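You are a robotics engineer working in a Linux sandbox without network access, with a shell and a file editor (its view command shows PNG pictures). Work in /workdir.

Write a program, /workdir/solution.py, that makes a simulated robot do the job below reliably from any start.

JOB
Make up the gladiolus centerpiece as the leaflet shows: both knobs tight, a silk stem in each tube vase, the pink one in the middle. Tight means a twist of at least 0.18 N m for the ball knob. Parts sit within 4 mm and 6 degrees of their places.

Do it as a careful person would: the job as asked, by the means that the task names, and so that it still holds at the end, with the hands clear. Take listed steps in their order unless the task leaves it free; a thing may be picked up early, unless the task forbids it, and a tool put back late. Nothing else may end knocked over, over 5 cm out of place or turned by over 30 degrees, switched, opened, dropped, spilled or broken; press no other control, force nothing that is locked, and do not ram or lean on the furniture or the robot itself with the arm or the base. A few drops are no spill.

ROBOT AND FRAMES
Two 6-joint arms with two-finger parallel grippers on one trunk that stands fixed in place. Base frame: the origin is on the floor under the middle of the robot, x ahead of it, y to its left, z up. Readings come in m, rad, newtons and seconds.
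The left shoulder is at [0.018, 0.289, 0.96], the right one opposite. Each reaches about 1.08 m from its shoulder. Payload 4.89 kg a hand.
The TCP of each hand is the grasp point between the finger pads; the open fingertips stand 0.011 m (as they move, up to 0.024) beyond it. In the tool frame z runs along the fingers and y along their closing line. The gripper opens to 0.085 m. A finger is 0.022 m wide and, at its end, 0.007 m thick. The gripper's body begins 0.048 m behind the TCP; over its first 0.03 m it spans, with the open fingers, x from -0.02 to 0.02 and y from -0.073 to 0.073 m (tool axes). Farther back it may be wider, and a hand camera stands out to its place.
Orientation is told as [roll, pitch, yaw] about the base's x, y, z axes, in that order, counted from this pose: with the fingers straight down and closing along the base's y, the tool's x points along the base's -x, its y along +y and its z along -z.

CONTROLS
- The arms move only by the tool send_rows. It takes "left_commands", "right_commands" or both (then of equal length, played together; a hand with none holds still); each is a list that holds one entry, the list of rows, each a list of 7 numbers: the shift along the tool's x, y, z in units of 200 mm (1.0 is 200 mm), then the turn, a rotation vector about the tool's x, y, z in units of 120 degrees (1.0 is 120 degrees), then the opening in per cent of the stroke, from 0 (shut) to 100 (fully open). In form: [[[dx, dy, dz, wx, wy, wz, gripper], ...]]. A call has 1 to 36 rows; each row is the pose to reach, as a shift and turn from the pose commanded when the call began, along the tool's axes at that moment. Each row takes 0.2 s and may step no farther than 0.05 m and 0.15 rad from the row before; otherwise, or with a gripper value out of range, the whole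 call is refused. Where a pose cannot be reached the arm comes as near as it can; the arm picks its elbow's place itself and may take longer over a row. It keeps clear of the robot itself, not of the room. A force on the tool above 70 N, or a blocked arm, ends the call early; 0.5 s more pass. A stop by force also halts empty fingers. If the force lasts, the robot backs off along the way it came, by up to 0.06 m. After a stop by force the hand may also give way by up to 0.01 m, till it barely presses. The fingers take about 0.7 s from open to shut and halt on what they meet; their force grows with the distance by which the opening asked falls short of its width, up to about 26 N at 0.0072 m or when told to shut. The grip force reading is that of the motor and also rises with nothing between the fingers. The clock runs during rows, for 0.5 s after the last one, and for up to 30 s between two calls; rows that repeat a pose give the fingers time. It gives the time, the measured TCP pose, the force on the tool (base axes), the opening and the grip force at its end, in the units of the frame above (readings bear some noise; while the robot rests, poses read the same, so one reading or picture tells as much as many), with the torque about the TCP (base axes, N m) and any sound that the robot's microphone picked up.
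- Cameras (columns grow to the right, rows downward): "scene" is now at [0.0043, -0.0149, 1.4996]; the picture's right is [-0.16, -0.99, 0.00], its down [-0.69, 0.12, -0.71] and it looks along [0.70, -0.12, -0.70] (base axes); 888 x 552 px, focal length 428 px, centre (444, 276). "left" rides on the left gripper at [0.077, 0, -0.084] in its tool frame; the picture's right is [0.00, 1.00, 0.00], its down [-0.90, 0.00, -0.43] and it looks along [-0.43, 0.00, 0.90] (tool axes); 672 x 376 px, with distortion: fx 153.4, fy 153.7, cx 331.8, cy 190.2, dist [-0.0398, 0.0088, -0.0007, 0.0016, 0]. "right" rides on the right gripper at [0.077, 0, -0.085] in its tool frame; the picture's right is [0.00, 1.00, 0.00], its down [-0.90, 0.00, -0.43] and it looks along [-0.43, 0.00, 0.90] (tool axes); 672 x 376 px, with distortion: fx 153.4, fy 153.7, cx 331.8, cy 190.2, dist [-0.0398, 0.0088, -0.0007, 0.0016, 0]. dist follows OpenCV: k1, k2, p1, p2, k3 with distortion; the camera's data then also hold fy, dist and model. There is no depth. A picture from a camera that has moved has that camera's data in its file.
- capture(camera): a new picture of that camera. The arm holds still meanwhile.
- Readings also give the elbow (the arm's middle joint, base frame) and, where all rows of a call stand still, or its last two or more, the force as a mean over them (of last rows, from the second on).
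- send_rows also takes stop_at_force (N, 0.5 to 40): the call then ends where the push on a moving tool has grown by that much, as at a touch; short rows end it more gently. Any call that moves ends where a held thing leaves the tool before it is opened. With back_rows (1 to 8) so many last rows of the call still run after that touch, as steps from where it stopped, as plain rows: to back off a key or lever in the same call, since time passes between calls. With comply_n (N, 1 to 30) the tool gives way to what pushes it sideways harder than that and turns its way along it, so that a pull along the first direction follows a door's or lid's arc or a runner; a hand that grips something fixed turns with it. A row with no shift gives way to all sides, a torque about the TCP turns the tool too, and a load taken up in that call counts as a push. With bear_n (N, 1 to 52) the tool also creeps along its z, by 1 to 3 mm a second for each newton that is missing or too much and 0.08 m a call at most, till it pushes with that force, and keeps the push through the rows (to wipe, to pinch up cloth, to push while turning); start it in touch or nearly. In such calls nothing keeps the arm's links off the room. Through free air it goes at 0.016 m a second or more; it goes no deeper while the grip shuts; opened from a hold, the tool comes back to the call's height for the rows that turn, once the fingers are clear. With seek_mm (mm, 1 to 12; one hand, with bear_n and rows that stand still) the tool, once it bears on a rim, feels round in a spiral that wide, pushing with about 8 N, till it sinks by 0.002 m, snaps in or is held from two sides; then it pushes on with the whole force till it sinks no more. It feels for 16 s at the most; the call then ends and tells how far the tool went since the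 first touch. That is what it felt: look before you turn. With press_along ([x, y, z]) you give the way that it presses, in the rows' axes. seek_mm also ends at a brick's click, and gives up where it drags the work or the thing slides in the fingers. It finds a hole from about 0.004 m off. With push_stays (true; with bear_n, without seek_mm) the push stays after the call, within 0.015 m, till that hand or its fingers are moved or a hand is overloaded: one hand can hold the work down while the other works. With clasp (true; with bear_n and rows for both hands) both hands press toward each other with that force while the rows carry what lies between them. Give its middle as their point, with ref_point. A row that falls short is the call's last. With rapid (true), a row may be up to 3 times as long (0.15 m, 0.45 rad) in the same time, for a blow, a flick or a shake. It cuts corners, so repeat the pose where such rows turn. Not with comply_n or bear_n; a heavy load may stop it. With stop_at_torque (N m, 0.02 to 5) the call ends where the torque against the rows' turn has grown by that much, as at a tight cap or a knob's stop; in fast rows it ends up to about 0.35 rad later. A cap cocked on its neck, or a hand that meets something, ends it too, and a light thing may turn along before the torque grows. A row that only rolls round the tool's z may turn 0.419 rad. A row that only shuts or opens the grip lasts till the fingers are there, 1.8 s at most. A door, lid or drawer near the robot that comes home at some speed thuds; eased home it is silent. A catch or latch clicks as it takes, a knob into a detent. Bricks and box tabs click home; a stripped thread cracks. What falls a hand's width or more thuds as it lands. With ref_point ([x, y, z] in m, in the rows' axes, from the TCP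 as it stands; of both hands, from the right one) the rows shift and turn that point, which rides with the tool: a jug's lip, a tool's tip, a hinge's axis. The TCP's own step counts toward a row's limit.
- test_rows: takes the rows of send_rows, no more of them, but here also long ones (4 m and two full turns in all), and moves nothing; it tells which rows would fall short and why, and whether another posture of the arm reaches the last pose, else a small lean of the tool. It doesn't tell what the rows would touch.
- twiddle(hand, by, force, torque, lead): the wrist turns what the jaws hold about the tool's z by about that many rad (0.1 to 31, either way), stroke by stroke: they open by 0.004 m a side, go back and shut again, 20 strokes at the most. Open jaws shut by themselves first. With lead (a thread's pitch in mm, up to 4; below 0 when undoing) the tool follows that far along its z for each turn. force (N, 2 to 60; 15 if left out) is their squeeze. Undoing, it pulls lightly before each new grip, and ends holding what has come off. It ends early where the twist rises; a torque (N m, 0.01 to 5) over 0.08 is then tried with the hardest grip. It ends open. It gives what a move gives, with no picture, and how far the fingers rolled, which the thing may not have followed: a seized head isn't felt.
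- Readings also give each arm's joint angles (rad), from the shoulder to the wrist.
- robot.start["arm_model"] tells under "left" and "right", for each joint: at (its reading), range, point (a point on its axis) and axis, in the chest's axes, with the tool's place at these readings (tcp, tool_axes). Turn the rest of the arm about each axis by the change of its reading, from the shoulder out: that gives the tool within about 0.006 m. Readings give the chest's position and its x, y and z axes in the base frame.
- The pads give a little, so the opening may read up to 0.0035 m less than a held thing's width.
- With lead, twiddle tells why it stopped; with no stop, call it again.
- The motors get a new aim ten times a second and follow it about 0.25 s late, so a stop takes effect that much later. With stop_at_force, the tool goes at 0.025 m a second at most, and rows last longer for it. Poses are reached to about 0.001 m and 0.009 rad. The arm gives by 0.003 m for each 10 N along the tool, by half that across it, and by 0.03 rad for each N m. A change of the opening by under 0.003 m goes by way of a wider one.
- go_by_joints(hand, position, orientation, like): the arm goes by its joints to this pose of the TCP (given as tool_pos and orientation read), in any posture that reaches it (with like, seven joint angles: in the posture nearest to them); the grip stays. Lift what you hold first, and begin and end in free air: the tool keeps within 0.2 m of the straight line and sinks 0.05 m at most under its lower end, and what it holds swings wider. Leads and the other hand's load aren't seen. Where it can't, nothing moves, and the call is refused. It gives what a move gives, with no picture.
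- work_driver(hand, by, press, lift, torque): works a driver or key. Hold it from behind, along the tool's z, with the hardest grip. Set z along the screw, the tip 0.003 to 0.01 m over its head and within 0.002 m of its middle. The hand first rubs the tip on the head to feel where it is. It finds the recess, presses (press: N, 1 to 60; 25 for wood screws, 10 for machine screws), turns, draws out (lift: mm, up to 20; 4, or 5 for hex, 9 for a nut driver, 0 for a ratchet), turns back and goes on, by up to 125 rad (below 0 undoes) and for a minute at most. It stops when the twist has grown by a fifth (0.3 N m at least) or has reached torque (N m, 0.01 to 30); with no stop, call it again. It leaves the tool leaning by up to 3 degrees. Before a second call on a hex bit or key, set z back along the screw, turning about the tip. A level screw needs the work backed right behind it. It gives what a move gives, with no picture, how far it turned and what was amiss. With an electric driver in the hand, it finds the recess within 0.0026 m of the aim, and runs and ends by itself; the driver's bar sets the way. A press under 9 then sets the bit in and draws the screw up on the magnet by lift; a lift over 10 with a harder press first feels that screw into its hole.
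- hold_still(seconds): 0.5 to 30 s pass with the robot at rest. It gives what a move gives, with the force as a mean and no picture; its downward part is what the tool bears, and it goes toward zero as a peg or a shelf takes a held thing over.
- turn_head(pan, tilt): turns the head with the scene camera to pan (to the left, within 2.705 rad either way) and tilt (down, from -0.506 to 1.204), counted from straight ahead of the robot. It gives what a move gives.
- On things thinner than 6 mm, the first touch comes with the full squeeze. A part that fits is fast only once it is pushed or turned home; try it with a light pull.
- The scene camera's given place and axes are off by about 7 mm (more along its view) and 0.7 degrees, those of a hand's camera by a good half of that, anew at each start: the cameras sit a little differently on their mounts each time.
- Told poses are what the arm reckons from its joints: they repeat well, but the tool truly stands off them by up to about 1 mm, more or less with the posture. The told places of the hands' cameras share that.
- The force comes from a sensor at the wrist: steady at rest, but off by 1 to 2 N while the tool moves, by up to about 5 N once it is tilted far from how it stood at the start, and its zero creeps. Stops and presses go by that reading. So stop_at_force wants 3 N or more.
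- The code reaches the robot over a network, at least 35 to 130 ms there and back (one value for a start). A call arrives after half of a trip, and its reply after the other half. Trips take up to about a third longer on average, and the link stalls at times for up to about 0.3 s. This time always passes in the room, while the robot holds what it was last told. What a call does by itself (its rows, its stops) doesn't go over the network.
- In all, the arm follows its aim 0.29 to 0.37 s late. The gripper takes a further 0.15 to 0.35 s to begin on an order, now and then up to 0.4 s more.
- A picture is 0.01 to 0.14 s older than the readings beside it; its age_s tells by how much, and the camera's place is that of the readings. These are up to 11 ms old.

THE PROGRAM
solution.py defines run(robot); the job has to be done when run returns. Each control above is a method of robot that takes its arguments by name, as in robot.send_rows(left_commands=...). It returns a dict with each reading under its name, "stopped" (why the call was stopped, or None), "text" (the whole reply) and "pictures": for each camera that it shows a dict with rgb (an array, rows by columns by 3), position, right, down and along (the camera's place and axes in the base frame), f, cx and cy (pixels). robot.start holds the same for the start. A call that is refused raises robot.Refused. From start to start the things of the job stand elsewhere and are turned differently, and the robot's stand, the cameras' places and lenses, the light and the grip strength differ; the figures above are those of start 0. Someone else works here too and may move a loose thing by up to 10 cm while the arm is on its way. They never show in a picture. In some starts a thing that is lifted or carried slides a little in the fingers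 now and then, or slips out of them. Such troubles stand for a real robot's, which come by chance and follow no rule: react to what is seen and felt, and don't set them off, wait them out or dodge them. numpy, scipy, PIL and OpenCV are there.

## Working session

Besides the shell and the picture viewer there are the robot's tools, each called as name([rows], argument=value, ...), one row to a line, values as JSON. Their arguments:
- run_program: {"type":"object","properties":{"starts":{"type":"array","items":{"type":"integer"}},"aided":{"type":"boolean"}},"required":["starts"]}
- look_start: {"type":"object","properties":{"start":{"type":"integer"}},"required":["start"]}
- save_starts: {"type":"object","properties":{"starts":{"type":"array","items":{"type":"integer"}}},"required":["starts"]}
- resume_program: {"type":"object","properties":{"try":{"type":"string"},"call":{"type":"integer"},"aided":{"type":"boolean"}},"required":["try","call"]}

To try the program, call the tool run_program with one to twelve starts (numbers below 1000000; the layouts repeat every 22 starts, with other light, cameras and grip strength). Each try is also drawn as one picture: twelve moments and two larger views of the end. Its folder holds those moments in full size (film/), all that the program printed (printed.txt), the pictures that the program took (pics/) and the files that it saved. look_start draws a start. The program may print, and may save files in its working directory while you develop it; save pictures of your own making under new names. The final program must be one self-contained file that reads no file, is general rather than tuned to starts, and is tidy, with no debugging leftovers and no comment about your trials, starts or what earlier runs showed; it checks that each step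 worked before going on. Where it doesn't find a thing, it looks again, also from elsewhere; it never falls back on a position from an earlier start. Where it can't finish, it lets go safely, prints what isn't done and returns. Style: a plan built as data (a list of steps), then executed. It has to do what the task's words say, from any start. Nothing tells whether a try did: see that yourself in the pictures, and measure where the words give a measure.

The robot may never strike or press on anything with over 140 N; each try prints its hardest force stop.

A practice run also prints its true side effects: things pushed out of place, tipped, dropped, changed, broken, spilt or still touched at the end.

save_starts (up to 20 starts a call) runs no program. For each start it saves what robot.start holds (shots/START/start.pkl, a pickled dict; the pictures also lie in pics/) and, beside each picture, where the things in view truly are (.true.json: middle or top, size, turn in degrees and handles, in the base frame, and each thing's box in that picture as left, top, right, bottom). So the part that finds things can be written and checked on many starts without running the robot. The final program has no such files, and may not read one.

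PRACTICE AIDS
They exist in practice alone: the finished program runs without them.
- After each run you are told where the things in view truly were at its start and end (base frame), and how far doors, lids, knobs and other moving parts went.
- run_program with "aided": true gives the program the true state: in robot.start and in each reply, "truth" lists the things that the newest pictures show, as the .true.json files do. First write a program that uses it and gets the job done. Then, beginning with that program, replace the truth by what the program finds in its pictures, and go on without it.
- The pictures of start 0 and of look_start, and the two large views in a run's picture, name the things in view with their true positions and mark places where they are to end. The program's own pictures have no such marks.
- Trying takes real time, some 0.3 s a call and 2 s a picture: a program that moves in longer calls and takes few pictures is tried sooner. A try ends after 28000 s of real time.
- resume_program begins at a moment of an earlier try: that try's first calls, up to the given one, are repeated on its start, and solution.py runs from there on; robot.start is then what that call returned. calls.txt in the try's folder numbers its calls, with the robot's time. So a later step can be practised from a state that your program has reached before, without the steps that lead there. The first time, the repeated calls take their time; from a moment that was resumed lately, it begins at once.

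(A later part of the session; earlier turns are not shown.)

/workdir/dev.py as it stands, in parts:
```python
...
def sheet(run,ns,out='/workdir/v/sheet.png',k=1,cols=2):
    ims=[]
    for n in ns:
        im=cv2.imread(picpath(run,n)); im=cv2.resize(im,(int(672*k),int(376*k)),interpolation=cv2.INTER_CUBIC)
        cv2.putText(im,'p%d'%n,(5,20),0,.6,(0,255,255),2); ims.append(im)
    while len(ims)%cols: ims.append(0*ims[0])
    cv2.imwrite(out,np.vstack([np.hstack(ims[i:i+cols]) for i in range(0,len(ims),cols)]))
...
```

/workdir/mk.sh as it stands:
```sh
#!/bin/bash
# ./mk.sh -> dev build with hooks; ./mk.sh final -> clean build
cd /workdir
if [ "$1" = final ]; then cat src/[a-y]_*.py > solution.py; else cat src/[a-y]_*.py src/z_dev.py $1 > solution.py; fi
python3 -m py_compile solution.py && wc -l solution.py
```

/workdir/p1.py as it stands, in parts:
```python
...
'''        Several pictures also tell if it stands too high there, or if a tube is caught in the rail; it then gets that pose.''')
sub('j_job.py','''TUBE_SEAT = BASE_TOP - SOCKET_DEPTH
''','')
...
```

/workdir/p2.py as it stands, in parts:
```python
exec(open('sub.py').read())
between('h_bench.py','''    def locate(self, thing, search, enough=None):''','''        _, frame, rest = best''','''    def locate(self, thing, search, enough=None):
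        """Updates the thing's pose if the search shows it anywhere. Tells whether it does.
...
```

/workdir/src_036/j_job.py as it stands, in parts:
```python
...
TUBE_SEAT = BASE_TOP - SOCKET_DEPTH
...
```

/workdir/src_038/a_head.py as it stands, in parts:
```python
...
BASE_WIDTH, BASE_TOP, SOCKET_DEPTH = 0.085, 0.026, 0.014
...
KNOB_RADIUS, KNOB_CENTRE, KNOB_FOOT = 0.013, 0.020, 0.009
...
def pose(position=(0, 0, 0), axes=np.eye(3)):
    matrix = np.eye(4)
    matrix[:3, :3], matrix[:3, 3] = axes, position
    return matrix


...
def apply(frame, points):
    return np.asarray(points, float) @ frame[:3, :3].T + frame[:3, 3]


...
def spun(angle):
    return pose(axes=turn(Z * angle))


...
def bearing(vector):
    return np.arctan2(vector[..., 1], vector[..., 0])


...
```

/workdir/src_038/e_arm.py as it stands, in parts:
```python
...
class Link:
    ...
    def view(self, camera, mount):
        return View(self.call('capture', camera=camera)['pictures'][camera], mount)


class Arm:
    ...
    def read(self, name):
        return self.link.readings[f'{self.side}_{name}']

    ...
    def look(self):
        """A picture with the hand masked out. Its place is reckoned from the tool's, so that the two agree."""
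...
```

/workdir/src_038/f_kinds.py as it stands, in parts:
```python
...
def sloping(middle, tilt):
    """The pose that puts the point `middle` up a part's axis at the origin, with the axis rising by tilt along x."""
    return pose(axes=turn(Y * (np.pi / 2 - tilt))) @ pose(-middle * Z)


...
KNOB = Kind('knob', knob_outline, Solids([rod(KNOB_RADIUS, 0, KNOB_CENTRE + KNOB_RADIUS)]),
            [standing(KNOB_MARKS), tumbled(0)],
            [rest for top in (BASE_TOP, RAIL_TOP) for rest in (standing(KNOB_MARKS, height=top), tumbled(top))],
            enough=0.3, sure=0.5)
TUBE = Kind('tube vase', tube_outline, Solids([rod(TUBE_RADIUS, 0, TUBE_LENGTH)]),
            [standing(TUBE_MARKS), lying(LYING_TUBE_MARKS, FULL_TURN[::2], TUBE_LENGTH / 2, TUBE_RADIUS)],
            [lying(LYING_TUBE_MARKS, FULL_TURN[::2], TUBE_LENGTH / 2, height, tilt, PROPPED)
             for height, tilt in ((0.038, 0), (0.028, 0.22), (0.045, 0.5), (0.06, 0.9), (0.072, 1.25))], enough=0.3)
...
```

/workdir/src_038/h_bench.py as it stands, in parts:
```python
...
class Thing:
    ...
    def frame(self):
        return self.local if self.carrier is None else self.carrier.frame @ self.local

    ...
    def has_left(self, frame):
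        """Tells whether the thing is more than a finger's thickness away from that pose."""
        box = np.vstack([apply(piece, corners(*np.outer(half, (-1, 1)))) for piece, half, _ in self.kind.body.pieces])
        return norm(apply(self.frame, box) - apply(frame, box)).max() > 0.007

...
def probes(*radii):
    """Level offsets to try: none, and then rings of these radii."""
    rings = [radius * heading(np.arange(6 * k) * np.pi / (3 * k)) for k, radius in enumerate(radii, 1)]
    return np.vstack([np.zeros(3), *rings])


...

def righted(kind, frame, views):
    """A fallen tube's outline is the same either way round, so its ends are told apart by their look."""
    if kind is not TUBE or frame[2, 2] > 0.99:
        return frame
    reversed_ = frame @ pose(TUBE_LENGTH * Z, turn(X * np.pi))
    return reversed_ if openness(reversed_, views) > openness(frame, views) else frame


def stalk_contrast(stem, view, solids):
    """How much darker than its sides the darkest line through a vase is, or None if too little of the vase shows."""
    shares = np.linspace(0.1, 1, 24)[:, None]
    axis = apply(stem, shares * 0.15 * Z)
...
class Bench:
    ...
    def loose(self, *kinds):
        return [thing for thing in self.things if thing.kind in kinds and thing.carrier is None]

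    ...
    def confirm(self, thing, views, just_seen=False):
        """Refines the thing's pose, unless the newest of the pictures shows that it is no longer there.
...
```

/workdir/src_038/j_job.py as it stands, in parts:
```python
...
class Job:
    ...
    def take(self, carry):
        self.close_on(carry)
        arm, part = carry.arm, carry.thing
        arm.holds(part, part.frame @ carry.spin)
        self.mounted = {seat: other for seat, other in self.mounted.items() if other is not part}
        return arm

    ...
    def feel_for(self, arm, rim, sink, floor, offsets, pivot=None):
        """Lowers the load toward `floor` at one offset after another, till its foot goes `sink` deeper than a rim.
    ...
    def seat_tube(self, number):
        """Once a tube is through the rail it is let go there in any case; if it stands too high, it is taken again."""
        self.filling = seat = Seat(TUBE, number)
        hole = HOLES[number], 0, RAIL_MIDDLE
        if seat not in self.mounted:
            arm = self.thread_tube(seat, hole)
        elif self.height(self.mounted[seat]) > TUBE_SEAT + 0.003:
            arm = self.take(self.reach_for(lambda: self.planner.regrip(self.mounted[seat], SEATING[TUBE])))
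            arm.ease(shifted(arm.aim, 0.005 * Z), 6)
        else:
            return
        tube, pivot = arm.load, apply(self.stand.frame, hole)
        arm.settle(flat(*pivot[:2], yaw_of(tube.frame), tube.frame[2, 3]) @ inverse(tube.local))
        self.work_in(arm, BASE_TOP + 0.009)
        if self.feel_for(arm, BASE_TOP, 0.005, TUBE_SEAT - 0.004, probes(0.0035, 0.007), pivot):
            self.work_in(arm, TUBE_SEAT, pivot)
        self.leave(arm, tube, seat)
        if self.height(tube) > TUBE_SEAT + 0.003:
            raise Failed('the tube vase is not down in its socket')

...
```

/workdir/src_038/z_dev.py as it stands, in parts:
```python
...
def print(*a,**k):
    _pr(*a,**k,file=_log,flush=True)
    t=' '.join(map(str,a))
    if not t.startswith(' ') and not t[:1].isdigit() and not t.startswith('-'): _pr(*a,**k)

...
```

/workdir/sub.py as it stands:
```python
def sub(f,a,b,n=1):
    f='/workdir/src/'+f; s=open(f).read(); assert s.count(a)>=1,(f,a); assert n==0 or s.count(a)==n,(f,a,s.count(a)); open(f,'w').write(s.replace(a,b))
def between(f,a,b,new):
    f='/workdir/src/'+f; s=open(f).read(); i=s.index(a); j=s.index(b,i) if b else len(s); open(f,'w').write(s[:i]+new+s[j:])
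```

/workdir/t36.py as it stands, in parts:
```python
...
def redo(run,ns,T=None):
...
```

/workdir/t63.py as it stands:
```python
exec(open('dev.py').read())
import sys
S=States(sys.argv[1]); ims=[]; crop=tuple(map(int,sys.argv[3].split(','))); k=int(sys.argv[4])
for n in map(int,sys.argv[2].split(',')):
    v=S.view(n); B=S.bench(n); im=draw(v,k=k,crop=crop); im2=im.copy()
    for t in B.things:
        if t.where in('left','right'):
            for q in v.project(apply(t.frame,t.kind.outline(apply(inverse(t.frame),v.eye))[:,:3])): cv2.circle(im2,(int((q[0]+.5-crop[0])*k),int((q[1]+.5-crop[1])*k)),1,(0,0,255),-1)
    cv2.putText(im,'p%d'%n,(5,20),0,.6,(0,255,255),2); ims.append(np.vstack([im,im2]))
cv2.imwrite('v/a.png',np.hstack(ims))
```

View /workdir/v/a.png

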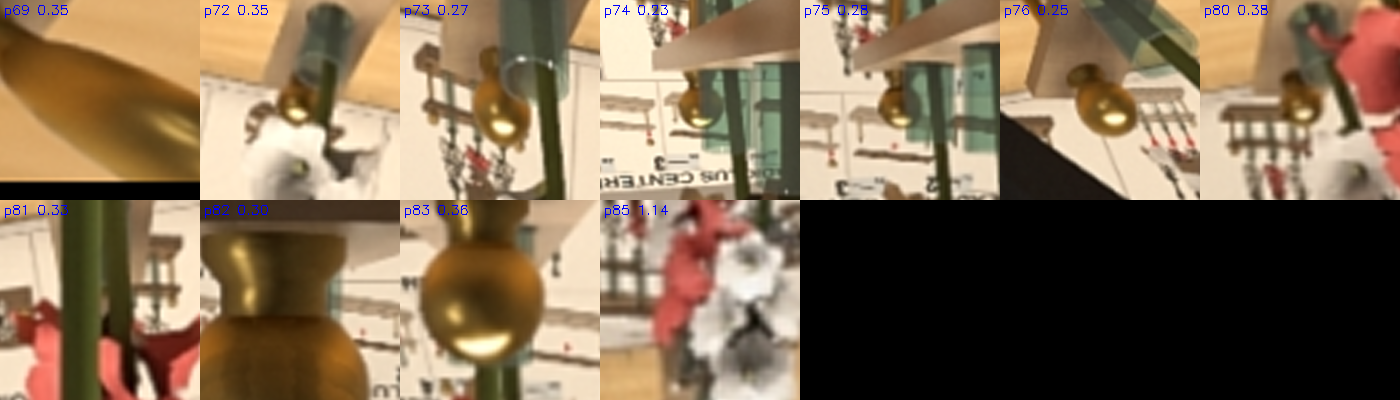

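```bash
cd /workdir && awk '/STEP stand a tube vase in the near/{f=1} /does not show/{f=0} f' runs/038_start129/log.txt | cut -c1-150 | head -30; awk '/slipped/{f=1} /STEP tighten the near/{f=0} f' runs/038_start127/log.txt | grep -v "best [st]" | cut -c1-150 | head -44
```

```text
 804.5 STEP stand a tube vase in the near hole call 218 cpu 29
 804.5  take tube vase left c2.0 p0.60 x-0.003 r0.00 (0.8945 0.1041 0.7400 y0.0) -> (0.8130 -0.1887 0.7524 y-86.6) cpu 29
 817.6   confirm p50 tube vase True a0.62 n102 d1.5 (0.8959 0.1035 0.7400 y0.0)
 826.6   confirm p51 tube vase True a0.80 n121 d0.3 (0.8957 0.1037 0.7400 y0.0)
 831.9   gripped w0.0240 40.2 [ 1.1 -1.8 -0.1] call 228
 835.2   in hand p52 a0.86 n87 [-0.9 -0.1  0.8] [-2.  2. -0.] 
 841.9   in hand p53 a0.52 n85 [-0.2 -0.2 -0.5] [-3.  2. -0.] 
 841.9   confirm p53 stand True a0.89 n79 d0.9 (0.8084 -0.1182 0.7404 y-86.5)
 846.1   in hand p54 a0.50 n85 [-0.4 -0.2 -0.5] [-3.  3. -0.] 
 846.1   confirm p54 stand True a0.81 n65 d0.0 (0.8084 -0.1182 0.7404 y-86.5)
 856.3   lower to 0.096: False 0.0961 [ 0.8 -1.3 -0.3]
 856.3   in hand p55 a0.43 n59 [-0.3 -0.1 -0.5] [-1.  3.  0.] 
 856.3   confirm p55 stand True a0.87 n54 d0.0 (0.8084 -0.1182 0.7404 y-86.5)
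 864.7   lower to 0.031: False 0.0306 [ 0.6 -0.8 -0.9]
 867.4   lower to 0.008: True 0.0245 [ 0.9 -0.7 -2.1]
 871.0   lower to 0.008: True 0.0248 [ 0.9 -1.7 -0.3]
 874.6   lower to 0.008: True 0.0252 [-0.2 -1.1  0.2]
 878.2   lower to 0.008: True 0.0250 [ 0.7 -1.  -0.6]
 881.9   lower to 0.008: True 0.0249 [-0.2 -1.4 -0.8]
 885.5   lower to 0.008: True 0.0248 [ 0.1 -1.3  0.4]
 889.0   lower to 0.008: True 0.0249 [ 1.2 -1.1 -0.6]
 892.8   lower to 0.008: True 0.0252 [1. 0. 0.]
 896.4   lower to 0.008: True 0.0253 [ 1.1 -0.8 -0.3]
 899.9   lower to 0.008: True 0.0249 [ 0.6 -1.3  0.2]
 903.5   lower to 0.008: True 0.0251 [ 0.6 -1.  -0.1]
 907.0   lower to 0.008: True 0.0250 [ 0.8 -0.4  0.5]
 910.7   lower to 0.008: True 0.0250 [ 1.1 -0.2 -0.4]
 914.3   lower to 0.008: True 0.0252 [ 1.  -1.2  0.3]
 917.8   lower to 0.008: True 0.0251 [ 0.1 -1.1  0.5]
 921.4   lower to 0.008: True 0.0254 [ 0.2 -1.1  0.2]
screw a knob onto the near post: the knob has slipped out of the left hand
 495.6   in place p34 knob False a0.13 n225 [ 0. -1.  4.] a0.16 n226 [ 0. -1.  6.] a0.13 n265 [-0.  1. 15.]
   best knob 0.47 ('(0.7318 0.2797 0.7666 b114 t-0.68)', 1) 
   best knob 0.00 None 
 495.6  take knob left c16.7 p1.57 x-0.019 r0.00 (0.7318 0.2797 0.7666 b114 t-0.68) -> (0.8302 -0.0030 0.7490 b-60 t0.20) cpu 37
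 516.9   confirm p35 knob True a0.88 n48 d6.3 (0.7319 0.2810 0.7671 b113 t-0.71)
 526.0   confirm p36 knob True a0.85 n48 d3.8 (0.7320 0.2802 0.7667 b113 t-0.69)
 531.2   gripped w0.0252 44.0 [ 1.   0.2 -0.6] call 140
 547.4   in hand p37 a0.78 n23 [-0.9  0.3 -0.9] [0. 0. 0.] 
 556.6   lower to -0.021: True 0.0102 [0.3 0.4 1.5]
 562.4  take knob right c7.3 p0.92 x-0.013 r-0.00 (0.8302 -0.0030 0.7490 b-60 t0.20) -> (0.8400 -0.0050 0.7400 y0.0) cpu 39
 577.6   confirm p38 knob True a0.67 n41 d9.8 (0.8294 -0.0056 0.7499 b-61 t0.15)
 585.4   confirm p39 knob True a0.63 n38 d17.4 (0.8281 -0.0036 0.7478 b-60 t0.26)
 590.7   gripped w0.0248 43.3 [0.1 1.7 0.3] call 160
 609.0   in hand p40 a0.75 n12 [ 0.9 -0.1  1.1] [-0. -1. -0.] 
 618.5   lower to -0.030: True -0.0007 [0.2 2.3 0.8]
 624.5  take knob right c2.9 p0.00 x0.000 r0.00 (0.8400 -0.0050 0.7400 y0.0) -> (0.7372 -0.1581 0.8600 y-86.7) cpu 40
 634.0   confirm p41 knob True a0.90 n35 d1.5 (0.8404 -0.0064 0.7400 y0.0)
 643.1   confirm p42 knob True a0.86 n39 d0.2 (0.8403 -0.0062 0.7400 y0.0)
 648.3   gripped w0.0252 44.0 [0.6 1.8 1.2] call 181
 651.7   in hand p43 a0.35 n16 [0. 0. 0.] [0. 0. 0.] 
 656.9   in hand p44 a0.45 n16 [-7.2  0.2 -3.6] [ 0.  8. -0.] 
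 656.9   confirm p44 stand True a0.74 n216 d0.5 (0.7306 -0.0400 0.7402 y-86.8)
 661.1   in hand p45 a0.32 n14 [-7.2  0.2 -3.6] [ 0.  8. -0.] 
 661.1   confirm p45 stand True a0.86 n212 d0.1 (0.7306 -0.0401 0.7404 y-86.8)
screw a knob onto the near post: something is in the way of the right hand
 671.4   in hand p46 a0.33 n14 [-7.2  0.2 -3.6] [ 0.  8. -0.] 
 679.9   lower to -0.030: True 0.0150 [0.  1.1 1.4]
 738.9   in place p55 knob False a0.08 n185 [ 1. -1.  0.] a0.08 n209 [ 0. -1.  7.] a0.09 n240 [-1. -1. 14.]
   best knob 0.58 ('(0.8582 -0.0896 0.7400 y0.0)', 0) 
 738.9  take knob right c2.3 p0.00 x0.000 r0.00 (0.8582 -0.0896 0.7400 y0.0) -> (0.7371 -0.1578 0.8600 y-86.8) cpu 50
 754.8   confirm p56 knob True a0.90 n36 d0.6 (0.8588 -0.0896 0.7400 y0.0)
 763.9   confirm p57 knob True a0.86 n40 d0.4 (0.8586 -0.0892 0.7400 y0.0)
 769.0   gripped w0.0252 44.1 [0.2 1.5 1. ] call 227
 772.4   in hand p58 a0.78 n14 [-0.8  0.1  1.3] [-0.  7.  0.] 
 778.0   in hand p59 a0.78 n14 [-0.4  0.2  0.8] [ 0.  3. -0.] 
 778.0   confirm p59 stand True a0.71 n219 d0.5 (0.7305 -0.0401 0.7405 y-86.8)
 782.4   in hand p60 a0.78 n14 [-0.   0.1  0.6] [ 0.  2. -0.] 
 782.4   confirm p60 stand True a0.84 n218 d0.1 (0.7305 -0.0401 0.7405 y-86.7)
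 792.0   lower to 0.120: True 0.1280 [0.2 0.9 0.9]
 796.0   lower to 0.120: True 0.1260 [0.4 1.1 0.2]
 864.0   twiddle 18.151 None [0.7363, -0.158, 0.8911] [-0.1, 0.6, 0.0]
 930.5   twiddle 15.708 None [0.7351, -0.1577, 0.8901] [-0.3, 1.1, -0.6]
 966.8   twiddle 3.473 the twist at the wrist rose to the torque asked for [0.7349, -0.1573, 0.8903] [-0.4, 1.2, -0.2]
```

```bash
cd /workdir && python3 t63.py 038_start129 52,53,54,55 270,30,400,290 3 && python3 - <<'E'
import cv2
im=cv2.imread('/workdir/v/a.png'); cv2.imwrite('/workdir/v/a.png',im[im.shape[0]//2:])
E
```

```text
(no output)
```

View /workdir/v/a.png

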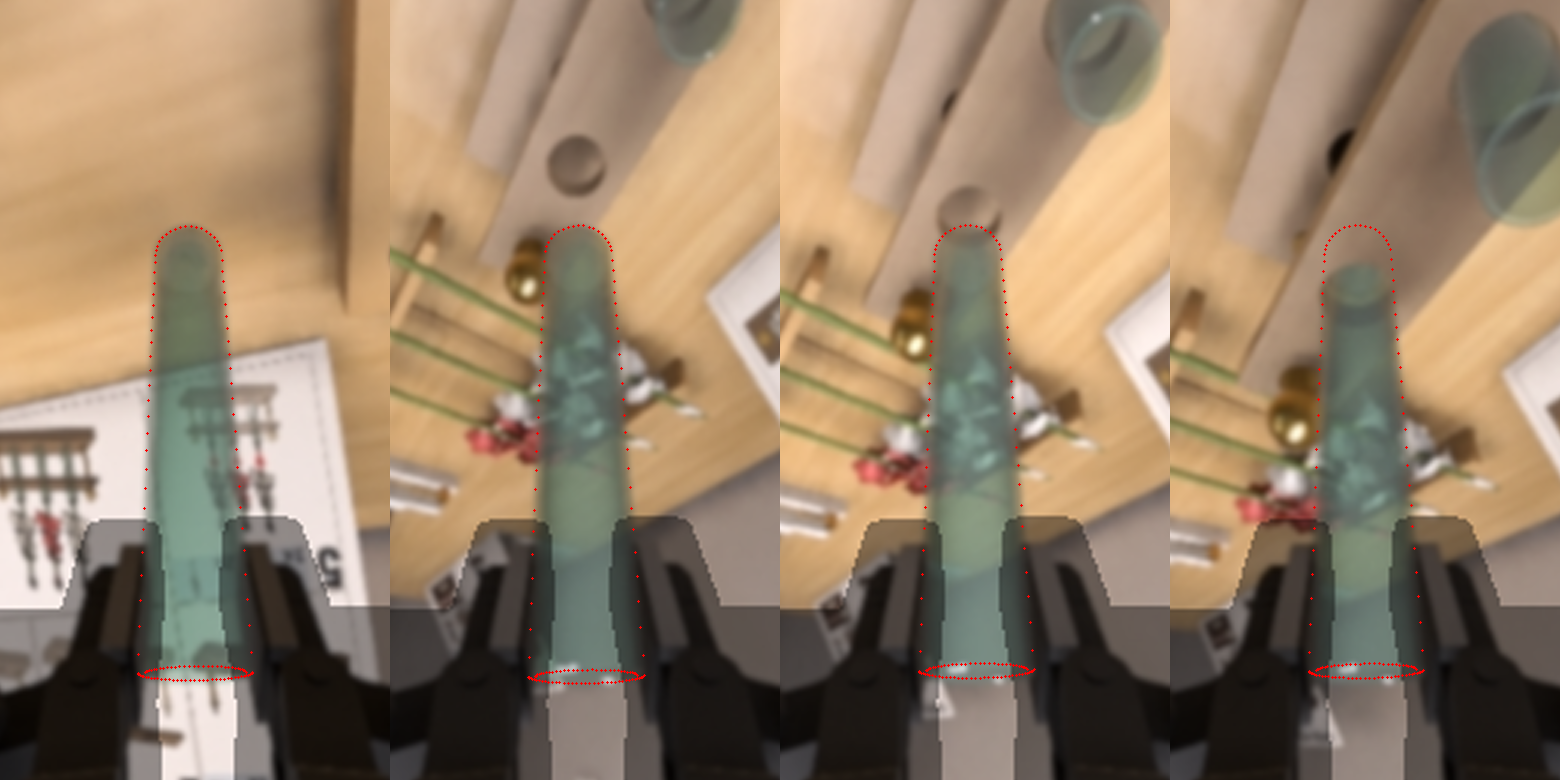

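```bash
cd /workdir && python3 - <<'E'
exec(open('/workdir/dev.py').read())
sheet('038_start129',[55,56,57,61],out='/workdir/v/a.png',k=1.1)
E
grep -n "" runs/038_start129/calls.txt | sed -n 240,256p | cut -c1-220; ls runs/038_start129/film
```

```text
240:240 856.4 s capture
241:241 859.0 s send_rows
242:242 860.3 s send_rows
243:243 864.7 s send_rows
244:244 866.1 s send_rows
245:245 867.4 s send_rows
246:246 868.4 s send_rows
247:247 869.8 s send_rows
248:248 871.0 s send_rows
249:249 872.0 s send_rows
250:250 873.4 s send_rows
251:251 874.6 s send_rows
252:252 875.6 s send_rows
253:253 876.9 s send_rows
254:254 878.2 s send_rows
255:255 879.1 s send_rows
256:256 880.6 s send_rows
00_0s.png
01_31s.png
02_57s.png
03_101s.png
04_137s.png
05_241s.png
06_379s.png
07_518s.png
08_686s.png
09_902s.png
10_1062s.png
11_1198s.png
```

View /workdir/v/a.png

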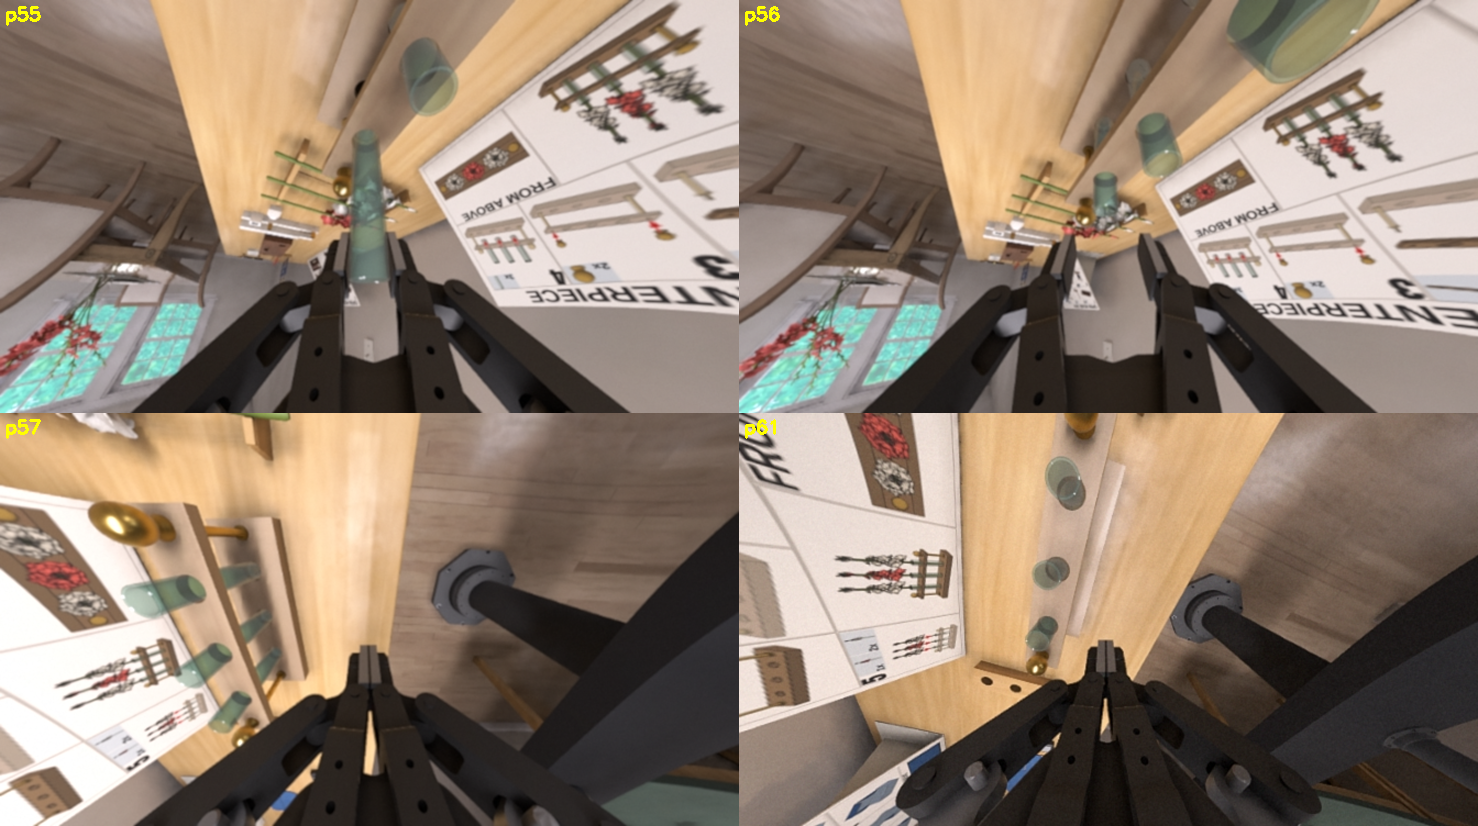

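```bash
cd /workdir && python3 - <<'E'
import glob,re,collections
C=collections.Counter(); D=collections.Counter()
for f in sorted(glob.glob('runs/03[3-8]_start*/log.txt')):
    L=open(f).read().split('\n'); i=0; take=''
    while i<len(L):
        if ' take tube' in L[i]: take=L[i][8:45]
        if 'lower to 0.031' in L[i] and 'lower to 0.008' in L[i+1]:
            j=i+1; H=[]
            while 'lower to 0.008' in L[j]: H.append(float(L[j].split()[5])); j+=1
            n=sum(h>.0205 for h in H); C[n]+=1; D[take.split()[3],take.split()[5],n>0]+=1
            if n>2: print(f[5:17],take,n,H[:3],H[-1])
            i=j
        i+=1
print(sorted(C.items())); print(sorted(D.items()))
E
```

```text
033_start15/ take tube vase right c1.9 p0.60 x-0.0 19 [0.0218, 0.0251, 0.0261] 0.0263
033_start2/l take tube vase right c1.8 p0.60 x-0.0 12 [0.0334, 0.0334, 0.0336] 0.0338
034_start44/ take tube vase right c1.6 p0.40 x-0.0 19 [0.0219, 0.0252, 0.0251] 0.0254
035_start59/ take tube vase right c1.9 p0.60 x-0.0 4 [0.0211, 0.0257, 0.0254] 0.012
038_start129 take tube vase left c2.0 p0.60 x-0.00 19 [0.0245, 0.0248, 0.0252] 0.0253
[(0, 163), (1, 3), (2, 2), (4, 1), (12, 1), (19, 3)]
[(('left', 'p0.00', False), 8), (('left', 'p0.00', True), 1), (('left', 'p0.20', False), 4), (('left', 'p0.40', False), 21), (('left', 'p0.60', False), 13), (('left', 'p0.60', True), 1), (('left', 'p0.80', False), 11), (('left', 'p0.80', True), 1), (('right', 'p0.00', False), 36), (('right', 'p0.20', False), 29), (('right', 'p0.20', True), 1), (('right', 'p0.40', False), 23), (('right', 'p0.40', True), 2), (('right', 'p0.60', False), 15), (('right', 'p0.60', True), 4), (('right', 'p0.80', False), 3)]
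```

```bash
cd /workdir && python3 - <<'E'
exec(open('sub.py').read())
sub('j_job.py',"self.feel_for(arm, BASE_TOP, 0.005, TUBE_SEAT - 0.004, probes(0.0035, 0.007), pivot)","self.feel_for(arm, BASE_TOP, 0.003, TUBE_SEAT - 0.004, probes(0.002, 0.004, 0.006), pivot)")
between('h_bench.py',"def righted(kind, frame, views):","    reversed_ = frame @",'''def righted(kind, frame, views):
    """The fitted pose of a part, set right where the outline misleads.

    A fallen knob's foot cannot dip below what it lies on. A fallen tube's outline is the same either way round, so its
    ends are told apart by their look.
    """
    if kind is KNOB and 0.35 < frame[2, 2] < 0.95:
        return pose(apply(frame, KNOB_CENTRE * Z)) @ spun(bearing(frame[:3, 2])) @ sloping(KNOB_CENTRE, 0.1)
    if kind is not TUBE or frame[2, 2] > 0.99:
        return frame
''')
E
cat > t100.py <<'E'
exec(open('t36.py').read().rsplit('if __name__',1)[0])
for run,ns,close in (('038_start133',range(29,38),(38,39)),('037_start113',range(67,76),(76,77)),('037_start113',range(89,98),(98,99))):
    S,V,B=redo(run,ns); t=[t for t in B.loose(KNOB) if t.frame[2,2]<.9][0]; W=[]
    for n in close:
        W.append(S.view(n)); f=t.frame; r=B.confirm(t,W); print('  ',n,r,t.has_left(f),np.round(apply(t.frame,KNOB_CENTRE*Z),4),round(np.degrees(bearing(t.frame[:3,2]))),round(t.frame[2,2],2))
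E
python3 t100.py 2>&1 | cut -c1-170
```

```text
start133 stand 0.50 ok |tube 0.78 |tube 0.68 0.70 0.60 |stem 0.70 0.67P 0.69 |knob 0.39r1[b-150 t0.1] 24s
   38 True True [0.936  0.0356 0.753 ] -130 0.0
   39 True False [0.9358 0.0353 0.753 ] -126 -0.06
start113 stand 0.58 ok |tube 0.73 |tube 0.73 0.64 0.70 |stem 0.82 0.79 0.82P |knob 0.47r1[b77 t0.1] 22s
   76 True False [ 0.9157 -0.2255  0.7529] 82 0.02
   77 False False [ 0.9157 -0.2255  0.7529] 82 0.02
start113 stand 0.53 ok |tube 0.76 |tube 0.76 0.73 0.68 |stem 0.85 0.82P 0.83 |knob 0.39r1[b73 t0.1] 23s
   98 True False [ 0.9154 -0.2251  0.7529] 65 0.07
   99 True False [ 0.9155 -0.2253  0.7529] 64 0.3
```

```bash
cd /workdir && rm -rf src_039; cp -r src src_039; ./mk.sh final; cp solution.py final_039.py; awk 'length>120' solution.py | wc -l; grep -n "open(\|pickle\|truth" solution.py
```

```text
2087 solution.py
0
```

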